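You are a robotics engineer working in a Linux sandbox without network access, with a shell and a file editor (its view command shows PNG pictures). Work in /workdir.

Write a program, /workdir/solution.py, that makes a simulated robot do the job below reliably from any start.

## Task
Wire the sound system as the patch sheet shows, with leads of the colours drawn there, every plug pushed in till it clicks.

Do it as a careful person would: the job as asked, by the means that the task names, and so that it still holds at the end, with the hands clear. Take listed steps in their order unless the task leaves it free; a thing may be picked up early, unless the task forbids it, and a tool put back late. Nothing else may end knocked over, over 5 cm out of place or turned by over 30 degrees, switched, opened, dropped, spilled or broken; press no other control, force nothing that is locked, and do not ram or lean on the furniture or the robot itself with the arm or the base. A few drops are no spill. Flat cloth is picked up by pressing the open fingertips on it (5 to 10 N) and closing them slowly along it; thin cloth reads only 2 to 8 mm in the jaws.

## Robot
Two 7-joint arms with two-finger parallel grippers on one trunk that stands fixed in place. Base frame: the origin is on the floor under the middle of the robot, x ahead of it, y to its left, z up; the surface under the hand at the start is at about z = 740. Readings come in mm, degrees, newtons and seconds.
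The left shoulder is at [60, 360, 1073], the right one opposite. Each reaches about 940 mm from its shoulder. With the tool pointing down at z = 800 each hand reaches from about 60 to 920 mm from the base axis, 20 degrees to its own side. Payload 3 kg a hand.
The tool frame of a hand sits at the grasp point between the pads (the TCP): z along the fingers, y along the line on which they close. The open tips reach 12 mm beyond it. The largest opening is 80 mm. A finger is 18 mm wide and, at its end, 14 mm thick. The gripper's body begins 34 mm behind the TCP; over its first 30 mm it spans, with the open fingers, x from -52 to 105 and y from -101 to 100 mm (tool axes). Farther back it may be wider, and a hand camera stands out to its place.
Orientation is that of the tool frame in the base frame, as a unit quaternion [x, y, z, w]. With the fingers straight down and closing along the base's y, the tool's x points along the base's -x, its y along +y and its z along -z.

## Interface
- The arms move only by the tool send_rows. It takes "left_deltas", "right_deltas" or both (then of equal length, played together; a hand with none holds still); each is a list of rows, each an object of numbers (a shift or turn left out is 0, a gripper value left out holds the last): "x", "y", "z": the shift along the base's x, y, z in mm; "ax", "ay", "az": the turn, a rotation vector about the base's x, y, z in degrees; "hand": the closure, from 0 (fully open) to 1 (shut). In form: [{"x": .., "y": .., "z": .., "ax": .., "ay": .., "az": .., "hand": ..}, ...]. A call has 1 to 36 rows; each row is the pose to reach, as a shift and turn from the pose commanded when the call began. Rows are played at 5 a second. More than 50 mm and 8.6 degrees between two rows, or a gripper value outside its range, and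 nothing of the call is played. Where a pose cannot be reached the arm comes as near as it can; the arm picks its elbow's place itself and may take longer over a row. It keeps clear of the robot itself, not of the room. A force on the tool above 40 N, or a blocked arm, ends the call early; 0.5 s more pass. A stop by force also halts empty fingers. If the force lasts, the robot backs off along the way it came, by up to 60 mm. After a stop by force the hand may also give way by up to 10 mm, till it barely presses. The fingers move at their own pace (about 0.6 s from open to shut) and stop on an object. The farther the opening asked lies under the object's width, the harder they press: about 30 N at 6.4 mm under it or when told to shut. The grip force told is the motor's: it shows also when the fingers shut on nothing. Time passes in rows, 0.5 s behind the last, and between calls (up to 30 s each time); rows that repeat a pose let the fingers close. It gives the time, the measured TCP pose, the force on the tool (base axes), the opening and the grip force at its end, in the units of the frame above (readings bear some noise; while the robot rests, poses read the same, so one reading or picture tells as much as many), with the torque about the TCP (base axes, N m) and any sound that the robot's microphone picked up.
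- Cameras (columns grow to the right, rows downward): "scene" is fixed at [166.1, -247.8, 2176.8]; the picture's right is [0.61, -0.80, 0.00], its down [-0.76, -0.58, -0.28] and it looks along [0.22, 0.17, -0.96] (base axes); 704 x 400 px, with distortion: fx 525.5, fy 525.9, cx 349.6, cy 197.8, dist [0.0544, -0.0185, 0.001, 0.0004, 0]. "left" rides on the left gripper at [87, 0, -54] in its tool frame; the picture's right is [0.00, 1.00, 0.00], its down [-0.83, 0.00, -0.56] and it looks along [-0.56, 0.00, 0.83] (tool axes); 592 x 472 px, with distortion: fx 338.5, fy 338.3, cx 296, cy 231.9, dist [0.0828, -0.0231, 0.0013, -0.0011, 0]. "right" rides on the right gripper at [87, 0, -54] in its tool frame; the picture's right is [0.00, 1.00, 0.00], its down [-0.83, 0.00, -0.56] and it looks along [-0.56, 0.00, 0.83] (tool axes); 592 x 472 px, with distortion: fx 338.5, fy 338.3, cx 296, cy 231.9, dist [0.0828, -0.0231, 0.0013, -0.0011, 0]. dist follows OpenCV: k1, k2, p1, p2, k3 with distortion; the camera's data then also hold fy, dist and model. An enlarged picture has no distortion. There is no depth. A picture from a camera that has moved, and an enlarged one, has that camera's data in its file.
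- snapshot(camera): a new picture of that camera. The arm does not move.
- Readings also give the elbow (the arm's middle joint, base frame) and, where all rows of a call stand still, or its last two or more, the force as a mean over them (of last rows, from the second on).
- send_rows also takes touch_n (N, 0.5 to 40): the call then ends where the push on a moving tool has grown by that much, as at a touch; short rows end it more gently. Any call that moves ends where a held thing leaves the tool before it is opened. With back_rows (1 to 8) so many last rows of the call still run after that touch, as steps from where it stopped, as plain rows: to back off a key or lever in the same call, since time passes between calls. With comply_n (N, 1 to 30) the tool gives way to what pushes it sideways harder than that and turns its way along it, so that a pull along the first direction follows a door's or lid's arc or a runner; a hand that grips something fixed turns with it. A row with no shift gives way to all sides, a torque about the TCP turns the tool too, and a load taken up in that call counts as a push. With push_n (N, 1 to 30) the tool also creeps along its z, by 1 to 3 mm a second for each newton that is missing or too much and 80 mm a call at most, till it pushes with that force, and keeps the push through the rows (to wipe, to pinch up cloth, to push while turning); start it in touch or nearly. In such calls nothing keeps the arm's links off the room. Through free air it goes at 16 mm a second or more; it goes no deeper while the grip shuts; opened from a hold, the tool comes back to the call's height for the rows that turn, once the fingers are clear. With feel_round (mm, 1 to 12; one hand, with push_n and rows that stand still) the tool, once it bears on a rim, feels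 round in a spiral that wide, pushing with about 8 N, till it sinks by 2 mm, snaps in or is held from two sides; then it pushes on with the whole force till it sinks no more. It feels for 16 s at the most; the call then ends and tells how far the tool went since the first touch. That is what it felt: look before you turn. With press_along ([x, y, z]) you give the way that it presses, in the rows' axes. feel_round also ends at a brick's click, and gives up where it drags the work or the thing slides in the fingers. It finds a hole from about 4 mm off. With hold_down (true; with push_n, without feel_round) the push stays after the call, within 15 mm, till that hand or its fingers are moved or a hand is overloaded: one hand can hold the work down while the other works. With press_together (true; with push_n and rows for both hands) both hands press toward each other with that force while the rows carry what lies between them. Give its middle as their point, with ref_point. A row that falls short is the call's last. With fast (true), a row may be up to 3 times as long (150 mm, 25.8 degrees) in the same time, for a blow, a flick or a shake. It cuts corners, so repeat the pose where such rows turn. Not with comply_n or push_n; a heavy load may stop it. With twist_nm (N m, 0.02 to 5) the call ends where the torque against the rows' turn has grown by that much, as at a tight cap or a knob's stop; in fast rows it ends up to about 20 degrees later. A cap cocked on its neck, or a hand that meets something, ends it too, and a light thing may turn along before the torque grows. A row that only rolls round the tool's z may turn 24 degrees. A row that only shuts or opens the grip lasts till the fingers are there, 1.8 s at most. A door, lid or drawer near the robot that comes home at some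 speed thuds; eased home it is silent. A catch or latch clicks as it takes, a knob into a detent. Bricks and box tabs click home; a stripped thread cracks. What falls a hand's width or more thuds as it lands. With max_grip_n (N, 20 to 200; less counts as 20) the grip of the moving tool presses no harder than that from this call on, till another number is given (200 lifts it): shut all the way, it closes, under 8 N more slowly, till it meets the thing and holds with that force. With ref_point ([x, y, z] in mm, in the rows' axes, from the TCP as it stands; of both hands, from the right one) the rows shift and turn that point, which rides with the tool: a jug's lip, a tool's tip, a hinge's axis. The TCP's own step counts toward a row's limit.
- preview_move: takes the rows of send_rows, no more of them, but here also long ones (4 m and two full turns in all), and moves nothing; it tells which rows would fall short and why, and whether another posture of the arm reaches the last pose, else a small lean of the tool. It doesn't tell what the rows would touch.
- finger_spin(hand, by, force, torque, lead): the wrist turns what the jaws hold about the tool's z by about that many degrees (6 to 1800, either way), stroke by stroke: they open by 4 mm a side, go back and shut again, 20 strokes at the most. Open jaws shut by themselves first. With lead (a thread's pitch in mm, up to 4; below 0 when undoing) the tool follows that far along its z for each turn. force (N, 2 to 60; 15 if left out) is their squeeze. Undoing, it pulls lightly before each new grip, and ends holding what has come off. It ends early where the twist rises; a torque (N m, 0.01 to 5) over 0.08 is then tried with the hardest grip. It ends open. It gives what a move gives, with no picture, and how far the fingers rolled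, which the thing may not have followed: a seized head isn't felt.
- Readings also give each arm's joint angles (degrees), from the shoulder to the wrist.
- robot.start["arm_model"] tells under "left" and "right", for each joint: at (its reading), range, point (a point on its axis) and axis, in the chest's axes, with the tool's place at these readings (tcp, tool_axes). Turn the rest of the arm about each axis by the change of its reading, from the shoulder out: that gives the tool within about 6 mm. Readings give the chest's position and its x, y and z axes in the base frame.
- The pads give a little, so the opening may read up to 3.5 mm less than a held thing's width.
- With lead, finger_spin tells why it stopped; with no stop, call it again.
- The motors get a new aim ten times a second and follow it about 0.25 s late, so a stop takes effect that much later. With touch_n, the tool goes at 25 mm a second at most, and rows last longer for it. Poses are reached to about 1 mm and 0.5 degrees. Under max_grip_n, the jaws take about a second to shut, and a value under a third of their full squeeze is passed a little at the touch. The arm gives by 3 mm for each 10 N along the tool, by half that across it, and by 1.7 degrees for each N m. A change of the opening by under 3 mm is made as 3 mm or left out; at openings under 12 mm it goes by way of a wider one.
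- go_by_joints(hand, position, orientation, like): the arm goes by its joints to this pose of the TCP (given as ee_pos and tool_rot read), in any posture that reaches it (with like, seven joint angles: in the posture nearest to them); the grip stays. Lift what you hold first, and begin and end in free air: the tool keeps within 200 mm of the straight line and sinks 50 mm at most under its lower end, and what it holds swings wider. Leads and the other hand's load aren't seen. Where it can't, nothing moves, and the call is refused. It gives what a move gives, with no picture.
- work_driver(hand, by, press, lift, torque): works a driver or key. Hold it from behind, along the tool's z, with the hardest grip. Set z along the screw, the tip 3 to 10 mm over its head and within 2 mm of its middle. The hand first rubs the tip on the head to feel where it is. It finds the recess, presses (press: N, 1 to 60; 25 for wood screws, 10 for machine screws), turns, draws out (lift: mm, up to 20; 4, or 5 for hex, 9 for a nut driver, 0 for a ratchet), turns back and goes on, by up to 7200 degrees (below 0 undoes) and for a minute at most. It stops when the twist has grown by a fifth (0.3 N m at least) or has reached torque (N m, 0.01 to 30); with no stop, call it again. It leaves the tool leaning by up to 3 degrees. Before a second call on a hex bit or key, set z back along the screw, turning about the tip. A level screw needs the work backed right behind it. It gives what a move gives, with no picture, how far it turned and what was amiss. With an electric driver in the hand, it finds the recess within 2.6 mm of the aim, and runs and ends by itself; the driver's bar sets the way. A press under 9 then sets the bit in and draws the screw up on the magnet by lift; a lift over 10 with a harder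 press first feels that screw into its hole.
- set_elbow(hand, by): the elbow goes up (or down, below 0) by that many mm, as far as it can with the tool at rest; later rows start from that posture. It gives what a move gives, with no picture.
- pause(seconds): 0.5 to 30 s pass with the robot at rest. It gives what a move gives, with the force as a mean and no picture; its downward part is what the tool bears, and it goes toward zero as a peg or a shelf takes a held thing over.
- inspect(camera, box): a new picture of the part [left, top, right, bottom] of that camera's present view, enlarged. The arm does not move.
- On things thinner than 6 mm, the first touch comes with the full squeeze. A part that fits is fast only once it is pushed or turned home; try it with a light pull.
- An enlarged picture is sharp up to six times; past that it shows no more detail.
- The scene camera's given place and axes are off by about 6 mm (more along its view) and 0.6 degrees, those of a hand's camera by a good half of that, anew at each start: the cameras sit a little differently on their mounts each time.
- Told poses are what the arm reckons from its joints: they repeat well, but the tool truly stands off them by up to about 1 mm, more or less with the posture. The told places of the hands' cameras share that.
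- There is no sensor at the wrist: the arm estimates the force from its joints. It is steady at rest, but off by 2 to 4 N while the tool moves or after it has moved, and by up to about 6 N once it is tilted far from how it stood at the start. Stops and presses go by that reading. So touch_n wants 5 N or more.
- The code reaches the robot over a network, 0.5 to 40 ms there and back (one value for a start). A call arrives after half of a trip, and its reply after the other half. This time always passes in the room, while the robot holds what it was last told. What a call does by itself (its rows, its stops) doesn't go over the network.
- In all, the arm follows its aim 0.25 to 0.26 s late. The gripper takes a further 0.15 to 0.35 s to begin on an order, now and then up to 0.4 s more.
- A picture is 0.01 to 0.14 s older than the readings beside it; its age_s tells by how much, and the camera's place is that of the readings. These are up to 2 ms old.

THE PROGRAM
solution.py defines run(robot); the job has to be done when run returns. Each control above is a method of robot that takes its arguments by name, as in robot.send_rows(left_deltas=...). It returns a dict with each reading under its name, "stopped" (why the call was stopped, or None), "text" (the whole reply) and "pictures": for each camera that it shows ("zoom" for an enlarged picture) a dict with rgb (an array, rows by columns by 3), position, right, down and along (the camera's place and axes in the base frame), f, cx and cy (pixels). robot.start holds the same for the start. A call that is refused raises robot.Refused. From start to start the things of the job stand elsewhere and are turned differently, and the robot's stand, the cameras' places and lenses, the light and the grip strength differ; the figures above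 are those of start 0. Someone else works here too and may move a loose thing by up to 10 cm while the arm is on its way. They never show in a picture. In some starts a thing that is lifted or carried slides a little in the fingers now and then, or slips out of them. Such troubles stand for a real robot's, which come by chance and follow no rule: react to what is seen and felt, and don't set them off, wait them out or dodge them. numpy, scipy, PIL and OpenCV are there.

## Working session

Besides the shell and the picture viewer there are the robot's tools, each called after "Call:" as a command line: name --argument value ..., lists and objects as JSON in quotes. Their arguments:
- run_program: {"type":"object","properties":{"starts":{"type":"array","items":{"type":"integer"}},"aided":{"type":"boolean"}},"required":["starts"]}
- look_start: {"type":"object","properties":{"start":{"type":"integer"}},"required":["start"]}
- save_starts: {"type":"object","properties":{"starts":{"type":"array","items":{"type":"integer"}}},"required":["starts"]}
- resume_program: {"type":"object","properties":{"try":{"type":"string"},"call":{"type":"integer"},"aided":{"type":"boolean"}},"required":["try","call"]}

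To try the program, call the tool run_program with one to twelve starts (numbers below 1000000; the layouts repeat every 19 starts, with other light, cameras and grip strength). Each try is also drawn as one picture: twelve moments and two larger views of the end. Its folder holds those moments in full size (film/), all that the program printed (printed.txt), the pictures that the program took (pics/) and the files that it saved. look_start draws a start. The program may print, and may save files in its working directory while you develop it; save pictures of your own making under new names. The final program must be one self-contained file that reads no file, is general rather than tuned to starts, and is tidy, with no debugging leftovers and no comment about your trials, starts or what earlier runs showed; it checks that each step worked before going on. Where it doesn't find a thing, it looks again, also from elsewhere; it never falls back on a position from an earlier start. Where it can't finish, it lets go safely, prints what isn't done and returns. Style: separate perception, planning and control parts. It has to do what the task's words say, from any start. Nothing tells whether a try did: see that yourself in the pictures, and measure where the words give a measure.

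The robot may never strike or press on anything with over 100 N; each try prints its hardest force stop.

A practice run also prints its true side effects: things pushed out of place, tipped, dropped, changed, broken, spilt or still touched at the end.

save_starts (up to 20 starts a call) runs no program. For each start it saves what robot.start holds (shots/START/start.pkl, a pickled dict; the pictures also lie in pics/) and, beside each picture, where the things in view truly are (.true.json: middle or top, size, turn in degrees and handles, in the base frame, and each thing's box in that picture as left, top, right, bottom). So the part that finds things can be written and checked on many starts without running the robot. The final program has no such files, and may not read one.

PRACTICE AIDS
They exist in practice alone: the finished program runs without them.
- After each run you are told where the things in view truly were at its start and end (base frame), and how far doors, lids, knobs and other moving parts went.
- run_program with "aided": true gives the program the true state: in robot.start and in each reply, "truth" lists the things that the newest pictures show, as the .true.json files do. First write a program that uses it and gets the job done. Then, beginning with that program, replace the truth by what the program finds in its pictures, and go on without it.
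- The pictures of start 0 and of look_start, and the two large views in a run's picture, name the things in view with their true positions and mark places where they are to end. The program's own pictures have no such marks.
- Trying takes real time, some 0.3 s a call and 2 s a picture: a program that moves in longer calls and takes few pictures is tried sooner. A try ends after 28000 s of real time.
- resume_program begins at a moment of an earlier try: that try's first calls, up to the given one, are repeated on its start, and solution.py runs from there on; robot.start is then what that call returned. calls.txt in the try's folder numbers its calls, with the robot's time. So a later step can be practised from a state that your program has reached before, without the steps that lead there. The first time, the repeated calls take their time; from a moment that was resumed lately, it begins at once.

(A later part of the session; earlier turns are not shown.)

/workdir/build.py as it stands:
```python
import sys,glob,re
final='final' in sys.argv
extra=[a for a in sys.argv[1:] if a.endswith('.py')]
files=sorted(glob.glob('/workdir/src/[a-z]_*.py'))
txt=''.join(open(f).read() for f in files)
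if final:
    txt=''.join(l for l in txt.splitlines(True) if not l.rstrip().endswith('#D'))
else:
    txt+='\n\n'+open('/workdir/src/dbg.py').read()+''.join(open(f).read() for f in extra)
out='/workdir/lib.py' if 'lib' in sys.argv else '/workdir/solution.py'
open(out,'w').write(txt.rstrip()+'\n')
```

```bash
cd /workdir && ls && wc -l src/*.py && python3 build.py && wc -l solution.py && python3 -m py_compile solution.py && echo ok
```

```text
__pycache__
build.py
dev.py
e1.py
e2.py
e3.py
e4.py
e5.py
e6.py
e7.py
e8.py
ed.py
ev.sh
fetches.pkl
lib.py
lib_old.py
log.txt
mkexp.py
mont.py
p1.py
p2.py
pics
rp.py
runs
shots
solution.py
src
src_v1
src_v2
src_v3
src_v4
start0
t1.py
t2.py
t3.py
t4.py
t5.py
t6.py
t7.py
t8.py
t9.py
t_exp.py
t_survey.py
v
viz.py
   255 src/a_base.py
   194 src/b_row.py
   118 src/c_sheet.py
   362 src/d_leads.py
    63 src/dbg.py
   271 src/e_plan.py
   136 src/y_arm.py
   490 src/z_job.py
  1889 total
1891 solution.py
ok
```

```bash
cd /workdir && cat src/z_job.py
```

```text
# ----------------------------------------------------------------------------------------------
# Control: the job
# ----------------------------------------------------------------------------------------------

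CLEAR_Z = TABLE_Z + UNIT_HEIGHT + 45.0
CARRY_Z = TABLE_Z + SOCKET_HEIGHT + 36.0
PIN_LENGTH = TIP_AT - SHOULDER_AT
SEATED_OPENING = 25.0         # clears a barrel, and fits between its neighbours
SEATED_GAP = 3.5              # a plug that seems to stand out by more isn't home
BARREL_WIDTHS = 11.0, 18.5    # what the fingers read when they hold a barrel


class Job:
    """Wires the units, one plug at a time, and decides each step from a new look."""
    ROUNDS = 3
    STEPS = 16                # for each colour in a round
    SOCKET_VIEWS = (((170, 0, 10, 260), (-330, 0, 10, 260)),        # left of the middle, yaw, tilt, distance
                    ((170, -35, 20, 200), (-300, 35, 20, 200)),
                    ((170, 30, -5, 220), (-300, -30, -5, 220)),
                    ((-60, -15, 10, 240), (-440, 15, 5, 200)),
                    ((300, -15, 5, 200), (-80, 15, 10, 240)))

    def __init__(self, robot):
        self.arms = Arms(robot)
        self.reach = Reach(robot.start)
        self.rng = np.random.default_rng(0)
        self.row = self.sheet = self.units = None
        self.tops = []            # how each unit's top looks
        self.plugged = {}         # (unit, socket): colour
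        self.unclicked = set()    # the sockets whose plugs are in but haven't clicked
        self.last_seen = {}       # colour: loose plugs
        self.bias = {hand: np.zeros(3) for hand in HANDS}       # where its plugs went home, from where they were aimed
        self.working = None       # the hand that is out over the table

    # Looking

    def rest_pose(self, hand):
        side = 1.0 if hand == "left" else -1.0
        return Pose(self.reach.shoulders[hand] + [400.0, 150.0 * side, 0.0], tool_rotation(0.0, 0.0))

    def take_turn(self, hand):
        """Sends the other hand out of the way."""
        for other in HANDS:
            if other != hand and self.working in (other, None):
                self.arms.rise(other, CLEAR_Z + 60)
                self.arms.move(other, self.rest_pose(other), opening=FULL_OPENING)
        self.working = hand

    def look_from(self, pose, hand=None):
        if hand is None:
            easy = self.working and self.reach.strain(self.working, pose) < 0.9
            hand = self.working if easy else self.reach.best_hand(pose)
        self.take_turn(hand)
        self.arms.move(hand, pose, opening=FULL_OPENING, rest=1)
        if self.arms.opening(hand) < FULL_OPENING - 3:
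            self.arms.move(hand, opening=FULL_OPENING)
        if pose.position[2] > TABLE_Z + 280:
            self.arms.unwind(hand)
        return self.arms.look(hand)

    def look_with_both(self, poses):
        self.working = None
        self.arms.follow({hand: [pose] for hand, pose in zip(HANDS, poses)}, opening=FULL_OPENING, rest=1)
        return [self.arms.look(hand) for hand in HANDS]

    def socket_place(self, label):
        return self.units[label[0]].socket(label[1])

    def find_row(self):
        for ahead, left in ((560, 80), (620, 180), (520, -20)):
            self.row = find_row(self.look_with_both(
                [viewing_pose(np.array([ahead, left + side, TABLE_Z]), 0, -22, 430) for side in (210, -210)]))
            if self.row:
                return True
        return False

    def read_sheet(self):
        for left, tilt, distance in ((-110, 25, 470), (-20, 20, 500), (-190, 28, 450), (-110, 15, 520)):
            view = self.look_from(viewing_pose(self.row.point(left, -200, 150), self.row.yaw, tilt, distance))
            box = sheet_box(view)
            readings = [read_sheet(view), box and read_sheet(self.arms.look(self.working, box))]
            print('sheet', box, readings)  #D
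            self.sheet = readings[1] or readings[0]
            if self.sheet:
                return True
        return False

    def find_sockets(self):
        """Finds every socket and, from the same pictures, how the cameras sit on the hands."""
        sightings = []
        for shift in (0, 50, -50):
            for places in self.SOCKET_VIEWS:
                views = self.look_with_both([
                    viewing_pose(self.row.point(left + shift, 0, SOCKET_HEIGHT), self.row.yaw + yaw, tilt, distance)
                    for left, yaw, tilt, distance in places])
                sightings += [(hand, view, *ring) for hand, view in zip(HANDS, views)
                              for ring in find_rings(view, self.row, TABLE_Z + SOCKET_HEIGHT)]
            labels = sightings and group_sockets(np.array([s[3] for s in sightings]), self.row, self.sheet.counts)
            if labels:
                mounts, units, misfit = adjust([sightings[k] + (label,) for k, label in labels.items()],
                                               self.sheet.counts, self.row)
                print('adjust', len(sightings), len(labels), misfit, mounts, *units, sep='\n  ')  #D
                if misfit < 1.0:
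                    self.arms.mount, self.units = mounts, units
                    widest = max(units, key=lambda box: box.count)
                    self.row = widest.front()
                    return True
        return False

    def look_down_on(self, box, distance=290):
        return self.look_from(viewing_pose(box.middle - 30 * heading(box.yaw), box.yaw, -24, distance))

    def learn_table(self):
        """Notes how far the table reaches, and what the units look like from above."""
        view = self.look_from(viewing_pose(self.row.point(0, 170), self.row.yaw, -25, 420))
        self.row.depth = table_depth(view, self.row)
        self.tops = [unit_top(self.look_down_on(box), box) for box in self.units]
        print('DEPTH', self.row.depth)  #D

    def track_unit(self, number):
        """Follows a unit, which is loose, to where it stands now. Gives a near view of it from above."""
        for distance in (290, 290, 400, 290):
            box = self.units[number]
            view = self.look_down_on(box, distance)
            found = find_top(view, box, self.tops[number])
            self.units[number] = found or box
            if not found or np.linalg.norm(found.middle - box.middle) > 2.5: print('TRACK', number, found and (found.middle - box.middle, found.yaw - box.yaw))  #D
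            if found and distance < 300 and np.linalg.norm(found.middle - box.middle) < 30:
                break
        return view

    def locate(self, label, hand=None):
        """Measures a socket anew. Returns whether it was seen, and so is empty."""
        number, index = label
        for attempt, yaw in enumerate((0, 0, 25, -25)):
            if attempt == 1:
                self.track_unit(number)
            box = self.units[number]
            view = self.look_from(viewing_pose(box.socket(index), box.yaw + yaw, 8, 215), hand)
            places = [place for _, place in find_rings(view, box.front(), box.middle[2], range(-20, 21, 10))]
            free = [k for k in range(box.count) if (number, k) not in self.plugged or k == index]
            moved, seen = refit_unit(box, places, free)
            print('locate', label, sorted(seen), (moved.socket(index) - box.socket(index)).round(1), round(moved.yaw, 1))  #D
            if index in seen and (attempt or np.linalg.norm(moved.middle - box.middle) < 6):
                self.units[number] = moved
                return True
        return False

    def map_of(self, view, middle, size):
        return map_table(view, self.sheet.hues, self.row, self.units, middle, size, 1.0)

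    def scan(self, colour, count, begun):
        """Finds the count unfinished leads of a colour; begun are the sockets that hold one end of such a lead.

        Gives the leads, and for those sockets their leads with the loose plug first.
        """
        before = self.last_seen.get(colour, [])
        sockets = begun if before else [end for link in self.open_links(colour) for end in link.ends]
        marks = [self.row.left(place) for place in [plug.position for plug in before] + list(map(self.socket_place, sockets))]
        middle, best = (min(marks) + max(marks)) / 2, (-np.inf, [], {})
        for shift, back in ((0, 150), (-110, 200), (110, 200), (-260, 170), (260, 170)):
            view = self.look_from(viewing_pose(self.row.point(middle + shift, back), self.row.yaw, -25, 420))
            table = self.map_of(view, self.row.point(middle + shift, 220, LYING_HEIGHT), (480, 800))
            seated = {label: table.as_seen(seated_plug(self.units[label[0]], label[1], colour))
                      for label, tint in self.plugged.items() if tint == colour}
            loose = [plug for plug in table.find_plugs(colour) if not any(map(plug.overlaps, seated.values()))]
            anchors = {label: seated[label] for label in begun}
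            certainty, leads = sort_out(table, list(anchors.values()), loose[:2 * count + 1], count, before)
            DBG.scan(self, view, colour, begun, list(anchors.values()) + loose, leads, certainty)  #D
            if certainty > best[0]:
                best = certainty, leads, anchors
            if certainty > 5.0:
                break
        _, leads, anchors = best
        self.last_seen[colour] = [plug for lead in leads for plug in lead.plugs if plug not in anchors.values()]
        return leads, {label: lead.reversed() if lead.plugs[0] is anchor else lead
                       for label, anchor in anchors.items() for lead in leads if anchor in lead.plugs}

    def survey(self, lead, hand):
        """Three nearer looks at the lead's first plug and what is round it."""
        plug = lead.plugs[0]
        inward = max(self.row.before(plug.point(-35)) + 60 - self.row.depth, 0.0) * heading(self.row.yaw)
        target = plug.point(-35) + inward
        sides = [[viewing_pose(target, self.row.yaw + side * yaw, tilt, 320)
                  for yaw, tilt in ((45, 0), (60, 0), (75, 0), (60, -10), (75, -12))] for side in (1, -1)]
        poses = [self.reach.first_within(hand, poses) for poses in sides] + [viewing_pose(target, self.row.yaw, -29, 320)]
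        views = [self.look_from(pose, hand) for pose in poses]
        DBG.close(self, views, lead)  #D
        relief = Relief([self.map_of(view, plug.point(-55) + inward, (400, 400)) for view in views])
        return Surroundings(relief, lead, self.row, self.units, self.plugged)

    def measure_seats(self, labels):
        """How far the plugs in these sockets are from where they should be; None for those that don't show."""
        shifts = {}
        for number in sorted({number for number, _ in labels}):
            view = self.track_unit(number)
            DBG.save('seat', dict(DBG.state(self, view), number=number))  #D
            shifts.update({label: seat_shift(view, self.sheet.hues, self.units[number], label[1], self.plugged[label])
                           for label in labels if label[0] == number})
        shifts and print('SEATS', {k: v if v is None else v[:2].round(1).tolist() for k, v in shifts.items()})  #D
        return shifts

    # Handling

    def take(self, hand, grasp, widths):
        """Goes down, closes the fingers and tells whether they hold something of such a width."""
        self.take_turn(hand)
        pose = grasp.pose()
        self.arms.move(hand, pose.shifted(grasp.gate + (CLEAR_Z - pose.position[2]) * UP),
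                       opening=0.0 if grasp.hover else grasp.opening, rest=1)
        width = 0.0
        if self.slide_in(hand, grasp) and self.arms.come_down(hand, pose, grasp.opening):
            width = self.arms.grip(hand)
        if widths[0] < width < widths[1]:
            return True
        print('MISSED', self.arms.opening(hand), (self.arms.pose(hand).position - pose.position).round(1))  #D
        self.let_go(hand, max(grasp.opening, width + 9))
        return False

    def let_go(self, hand, opening):
        near_units = self.row.before(self.arms.pose(hand).position) < 200
        self.arms.withdraw(hand, opening, heading(self.row.yaw), 0.2 * near_units)

    def slide_in(self, hand, grasp):
        """Comes in by the grasp's gate, if it has one, and opens the fingers. Returns whether the way was free."""
        if not grasp.hover:
            return True
        over = grasp.pose().shifted((TABLE_Z + grasp.hover + FINGERTIP - grasp.position[2]) * UP)
        return (self.arms.come_down(hand, over.shifted(grasp.gate)) and self.arms.move(hand, over, stride=5.0, touch_n=12.0)
                and self.arms.move(hand, opening=grasp.opening))

    def fetch(self, near, anchor):
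        """Draws a plug that can't be taken where it lies into the open, by its cord. Returns whether there was a way."""
        plan = near.fetch_plan(self.reach, anchor, self.rng)
        print('FETCH', plan and (plan[0], 'to', plan[1].position.round(), 'lift', round(plan[2]), 'cost', round(near.cost), 'turn', near.turn, near.pred.round()))  #D
        if plan is None:
            return False
        grasp, goal, lift = plan
        hand = self.reach.best_hand(grasp.pose(), goal)
        if self.take(hand, grasp, (1.5, 7.5)):
            way = [Pose(np.r_[pose.position[:2], TABLE_Z + lift + FINGERTIP], pose.rotation) for pose in (grasp.pose(), goal)]
            if self.arms.move(hand, *way, stride=5.0, touch_n=12.0):
                self.arms.come_down(hand, goal)
            self.let_go(hand, LOOSE_OPENING)
        return True

    def holds_barrel(self, hand):
        return BARREL_WIDTHS[0] < self.arms.opening(hand) < BARREL_WIDTHS[1]

    def home_pose(self, hand, label, grasp):
        """Where the hand is once the plug that it holds is home."""
        box = self.units[label[0]]
        height = grasp.position[2] - TABLE_Z - BARREL_RADIUS
        position = box.socket(label[1]) - (SHOULDER_AT - grasp.along) * heading(box.yaw) + height * UP
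        return Pose(position + self.bias[hand], tool_rotation(box.yaw, grasp.tilt))

    def carry(self, hand, grasp, home, way):
        """Lifts the plug over the others and brings it before its socket. Returns whether it got there."""
        free = grasp.pose().shifted(grasp.gate + 4 * UP)
        if grasp.gate.any():
            self.arms.move(hand, grasp.pose().shifted(4 * UP), free, stride=5.0, touch_n=12.0)
        back = max(TIP_AT + 26 - self.row.before(free.position), 0.0)
        lifted = free.shifted((CARRY_Z - free.position[2]) * UP - back * way)
        above = home.shifted((CARRY_Z - home.position[2]) * UP - (PIN_LENGTH + 22) * way)
        legs = (free.shifted(2 * UP - min(back, 6) * way), lifted, above), (home.shifted(-(PIN_LENGTH + 5) * way),)
        return self.holds_barrel(hand) and all(
            self.arms.move(hand, *leg, stride=15.0, rest=1, touch_n=12.0) and self.holds_barrel(hand) for leg in legs)

    def find_hole(self, hand, home, way):
        """Feels for the hole and pushes. Tells whether the plug may be in, and whether it clicked."""
        def gap():
            return (home.position - self.arms.pose(hand).position) @ way

        for radius in (4.0, 9.0):
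            if self.arms.press(hand, way, 25.0, feel_round=radius):
                miss = self.arms.pose(hand).position - home.position
                self.bias[hand] = np.clip(self.bias[hand] + 0.5 * np.clip(miss - (miss @ way) * way, -2, 2), -2.5, 2.5)
                return True, True
            clicked = gap() < PIN_LENGTH - 7 and self.work_home(hand, way)
            if clicked or gap() < 5 or not self.holds_barrel(hand):
                return True, clicked
            self.draw_back(hand, way, PIN_LENGTH + 5 - gap())
            self.arms.move(hand, home.shifted(-(PIN_LENGTH + 5) * way))
        return False, False

    def draw_back(self, hand, way, length):
        self.arms.move(hand, Pose(self.arms.pose(hand).position - length * way, self.arms.aim[hand].rotation), stride=4.0)

    def work_home(self, hand, way):
        """Pushes a plug whose pin is in, with a growing sway that frees it where it jams, till it clicks."""
        return any(self.holds_barrel(hand) and self.arms.press(hand, way, 24.0, sway) for sway in (1.5, 2.5, 3.5))

    def lay_down(self, hand, grasp, way):
        """Lays the plug down at the grasp's gate, or as far behind it as leaves room before the units."""
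        self.draw_back(hand, way, 15.0)
        self.arms.rise(hand, CARRY_Z)
        place = Pose(np.r_[(grasp.position + grasp.gate)[:2], BARREL_GRIP_Z + 1], grasp.pose().rotation)
        place = place.shifted(-max(125 - self.row.before(place.position), 0.0) * way)
        self.arms.move(hand, place.shifted((CARRY_Z - place.position[2]) * UP), stride=30.0)
        self.arms.come_down(hand, place)
        self.let_go(hand, grasp.opening)

    def plug_in(self, hand, grasp, label, colour):
        if not self.locate(label, hand) or not self.take(hand, grasp, BARREL_WIDTHS):
            return
        grasp.position = np.r_[grasp.position[:2], self.arms.pose(hand).position[2]]
        home, way = self.home_pose(hand, label, grasp), heading(self.units[label[0]].yaw)
        inside = clicked = False
        if self.carry(hand, grasp, home, way):
            DBG.held(self, hand, grasp, label)  #D
            inside, clicked = self.find_hole(hand, home, way)
        print('PUSH', label, inside, clicked, (self.arms.pose(hand).position - home.position).round(1), self.bias[hand])  #D
        if inside:
            self.plugged[label] = colour
            moved = np.linalg.norm(self.arms.pose(hand).position - home.position) > 6.0
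            self.let_go(hand, SEATED_OPENING)
            if not clicked:
                self.unclicked.add(label)
                self.check_seats([label])
            elif moved:
                self.track_unit(label[0])
        elif self.holds_barrel(hand):
            self.lay_down(hand, grasp, way)
        else:
            self.let_go(hand, SEATED_OPENING)

    def free_socket(self, label):
        del self.plugged[label]
        self.unclicked.discard(label)

    def gap(self, label, shift):
        """How far a plug with this shift stands out of its socket."""
        return -shift @ heading(self.units[label[0]].yaw)

    def reseat(self, label, shift, give_up):
        """Grips a plug that is in a socket and pushes it home, or else draws it out. Returns whether it was there."""
        way = heading(self.units[label[0]].yaw)
        gap = self.gap(label, shift)
        grasp = Grasp(BARREL_GRIP_Z * UP, self.units[label[0]].yaw, 12.0, SEATED_OPENING, -5.0)
        hand = self.reach.best_hand(self.home_pose(HANDS[0], label, grasp))
        grasp.position = self.home_pose(hand, label, grasp).position + shift - 0.1 * max(gap, 0.0) * UP
        if not self.take(hand, grasp, BARREL_WIDTHS):
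            return False
        clicked = not give_up and (self.arms.press(hand, way, 24.0) or self.work_home(hand, way))
        gap -= (self.arms.pose(hand).position - grasp.position) @ way
        print('RESEAT', label, gap, give_up, clicked, (self.arms.pose(hand).position - grasp.position).round(1))  #D
        if clicked:
            self.unclicked.discard(label)
        elif give_up or gap > 6 or label in self.unclicked:
            self.draw_back(hand, way, PIN_LENGTH + 8 - max(gap, 0.0))
            if gap < SEATED_GAP and label not in self.unclicked and not self.arms.heard("pop"):
                self.arms.press(hand, way, 24.0)        # the unit came along, and goes back
            elif self.holds_barrel(hand):
                self.free_socket(label)
                self.lay_down(hand, grasp, way)
                return True
            else:
                self.unclicked.add(label)
        self.let_go(hand, SEATED_OPENING)
        return True

    def check_seats(self, labels):
        """Sees to the plugs that aren't home and frees the sockets that have lost theirs. Gives those still amiss."""
        def amiss(label, shift):
            return shift is None or label in self.unclicked or self.gap(label, shift) > SEATED_GAP

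        unsure = []
        for label in [label for label, shift in self.measure_seats(labels).items() if amiss(label, shift)]:
            for attempt in range(4):
                shift = self.measure_seats([label])[label]
                if not amiss(label, shift):
                    break
                there = shift is not None and (attempt == 3 or self.reseat(label, shift, self.gap(label, shift) > 15))
                if not there and self.locate(label):
                    self.free_socket(label)
                if label not in self.plugged:
                    break
            else:
                unsure.append(label)
        return unsure

    # The order of the work

    def open_links(self, colour):
        return [link for link in self.sheet.links
                if link.colour == colour and not all(end in self.plugged for end in link.ends)]

    def choices(self, colour, stuck):
        """Looks at the leads of a colour. Gives the plugs that may come next, each as its lead, socket and anchor."""
        links = self.open_links(colour)
        missing = {end: other for link in links for end, other in (link.ends, link.ends[::-1]) if end in self.plugged}
        leads, begun = self.scan(colour, len(links), list(missing))
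        if missing:
            return [(lead, missing[end], self.socket_place(end) - 70 * heading(self.row.yaw)) for end, lead in begun.items()]
        links = [link for link in self.sheet.links if link.colour == colour]
        places = {end: self.socket_place(end) for link in links for end in link.ends}
        places.update({label: self.socket_place(label) for label in self.plugged})
        options = first_plugs(leads, links, places, self.plugged, self.row)
        return [(lead, label, None) for cost, lead, label in options if stuck > 2 or cost < options[0][0] + 1.5]

    def step(self, colour, choices, stuck):
        """Takes a plug a step nearer to its socket. The longer the work has been stuck, the less choosy this is."""
        blocked = []
        for lead, label, anchor in choices:
            plug, partner = lead.plugs
            if stuck <= 2 and any(partner is other for other, _, _ in blocked):
                continue
            guess = Grasp(np.r_[plug.position[:2], BARREL_GRIP_Z], plug.yaw, 12.0, 0.0)
            hand = self.reach.best_hand(guess.pose(), self.home_pose(HANDS[0], label, guess))
            print('STEP', colour, label, hand, plug.position.round(), round(plug.yaw), round(self.reach.strain(hand, guess.pose(), self.home_pose(hand, label, guess)), 2), 'stuck', stuck)  #D
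            near = self.survey(lead, hand)
            grasp, area = near.barrel_grasp(
                lambda grasp: self.reach.strain(hand, grasp.pose(), self.home_pose(hand, label, grasp)) < 1.05)
            print('GRASP', area, near.lies_flat, (near.plug.position - plug.position).round(1), round(near.plug.yaw - plug.yaw), round(near.plug.score, 2), grasp and round(wrap(grasp.yaw - near.plug.yaw)), grasp)  #D
            if area <= 8.0 + 30.0 * max(stuck - 1, 0):
                return self.plug_in(hand, grasp, label, colour)
            blocked.append((plug, near, anchor))
        any(self.fetch(near, anchor) for _, near, anchor in blocked)

    def wire(self, colour):
        """Wires the leads of a colour. A lead whose second plug shows but can't be had is drawn out and begun anew."""
        stuck = 0
        for _ in range(self.STEPS):
            links, count = self.open_links(colour), len(self.plugged)
            if not links:
                break
            choices = self.choices(colour, stuck)
            begun = [end for link in links for end in link.ends if end in self.plugged]
            if stuck > 2 and not choices:
                break
            if stuck >= 6 and begun and all(lead.plugs[0].score > 0 for lead, _, _ in choices):
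                self.track_unit(begun[0][0])
                self.reseat(begun[0], np.zeros(3), True)
                stuck = 0
                continue
            self.step(colour, choices, stuck)
            stuck = 0 if len(self.plugged) > count else stuck + 1
            if stuck % 3 == 2:
                self.check_seats([label for label, tint in self.plugged.items() if tint == colour])

    def span(self, colour):
        return max(np.linalg.norm(np.subtract(*map(self.socket_place, link.ends)))
                   for link in self.sheet.links if link.colour == colour)

    def faults(self, unsure):
        """What isn't done, in words; unsure are the sockets whose plugs didn't show to be home."""
        if self.sheet is None:
            return ["nothing is wired"]
        faults = {end: "has no plug" for link in self.sheet.links for end in link.ends if end not in self.plugged}
        faults.update({label: "may not have its plug home" for label in [*unsure, *self.unclicked]})
        return [f"socket {index + 1} of unit {number + 1} {fault}" for (number, index), fault in sorted(faults.items())]

    def run(self):
        """Gives a list of what isn't done."""
        if not self.find_row():
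            return ["the units were not found, so nothing is wired"]
        if not self.read_sheet():
            return ["the patch sheet could not be read, so nothing is wired"]
        if not self.find_sockets():
            return ["the sockets were not found, so nothing is wired"]
        self.learn_table()
        for _ in range(self.ROUNDS):
            for colour in sorted(range(len(self.sheet.hues)), key=self.span):
                self.wire(colour)
            unsure = self.check_seats(list(self.plugged))
            if not self.faults([]):
                break
        DBG.end(self)  #D
        return self.faults(unsure)

    def stand_clear(self):
        for hand in HANDS:
            if self.arms.pose(hand).position[2] < CLEAR_Z + 20:
                self.let_go(hand, max(self.arms.opening(hand), SEATED_OPENING))
        self.arms.follow({hand: [self.rest_pose(hand)] for hand in HANDS}, opening=FULL_OPENING)


def run(robot):
    job = Job(robot)
    try:
        try:
            undone = job.run()
        except (robot.Refused, ArithmeticError, LookupError, ValueError, cv2.error) as error:
            undone = [f"the work broke off ({error!r})"] + job.faults([])
            import traceback; print('TRACEBACK', traceback.format_exc())  #D
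        job.stand_clear()
    except Snagged as snag:
        undone = [f"{snag}, which stays where it is"] + job.faults([])
    print("Not done: " + "; ".join(undone) if undone else "All leads are wired.")
    DBG.finish()  #D
```

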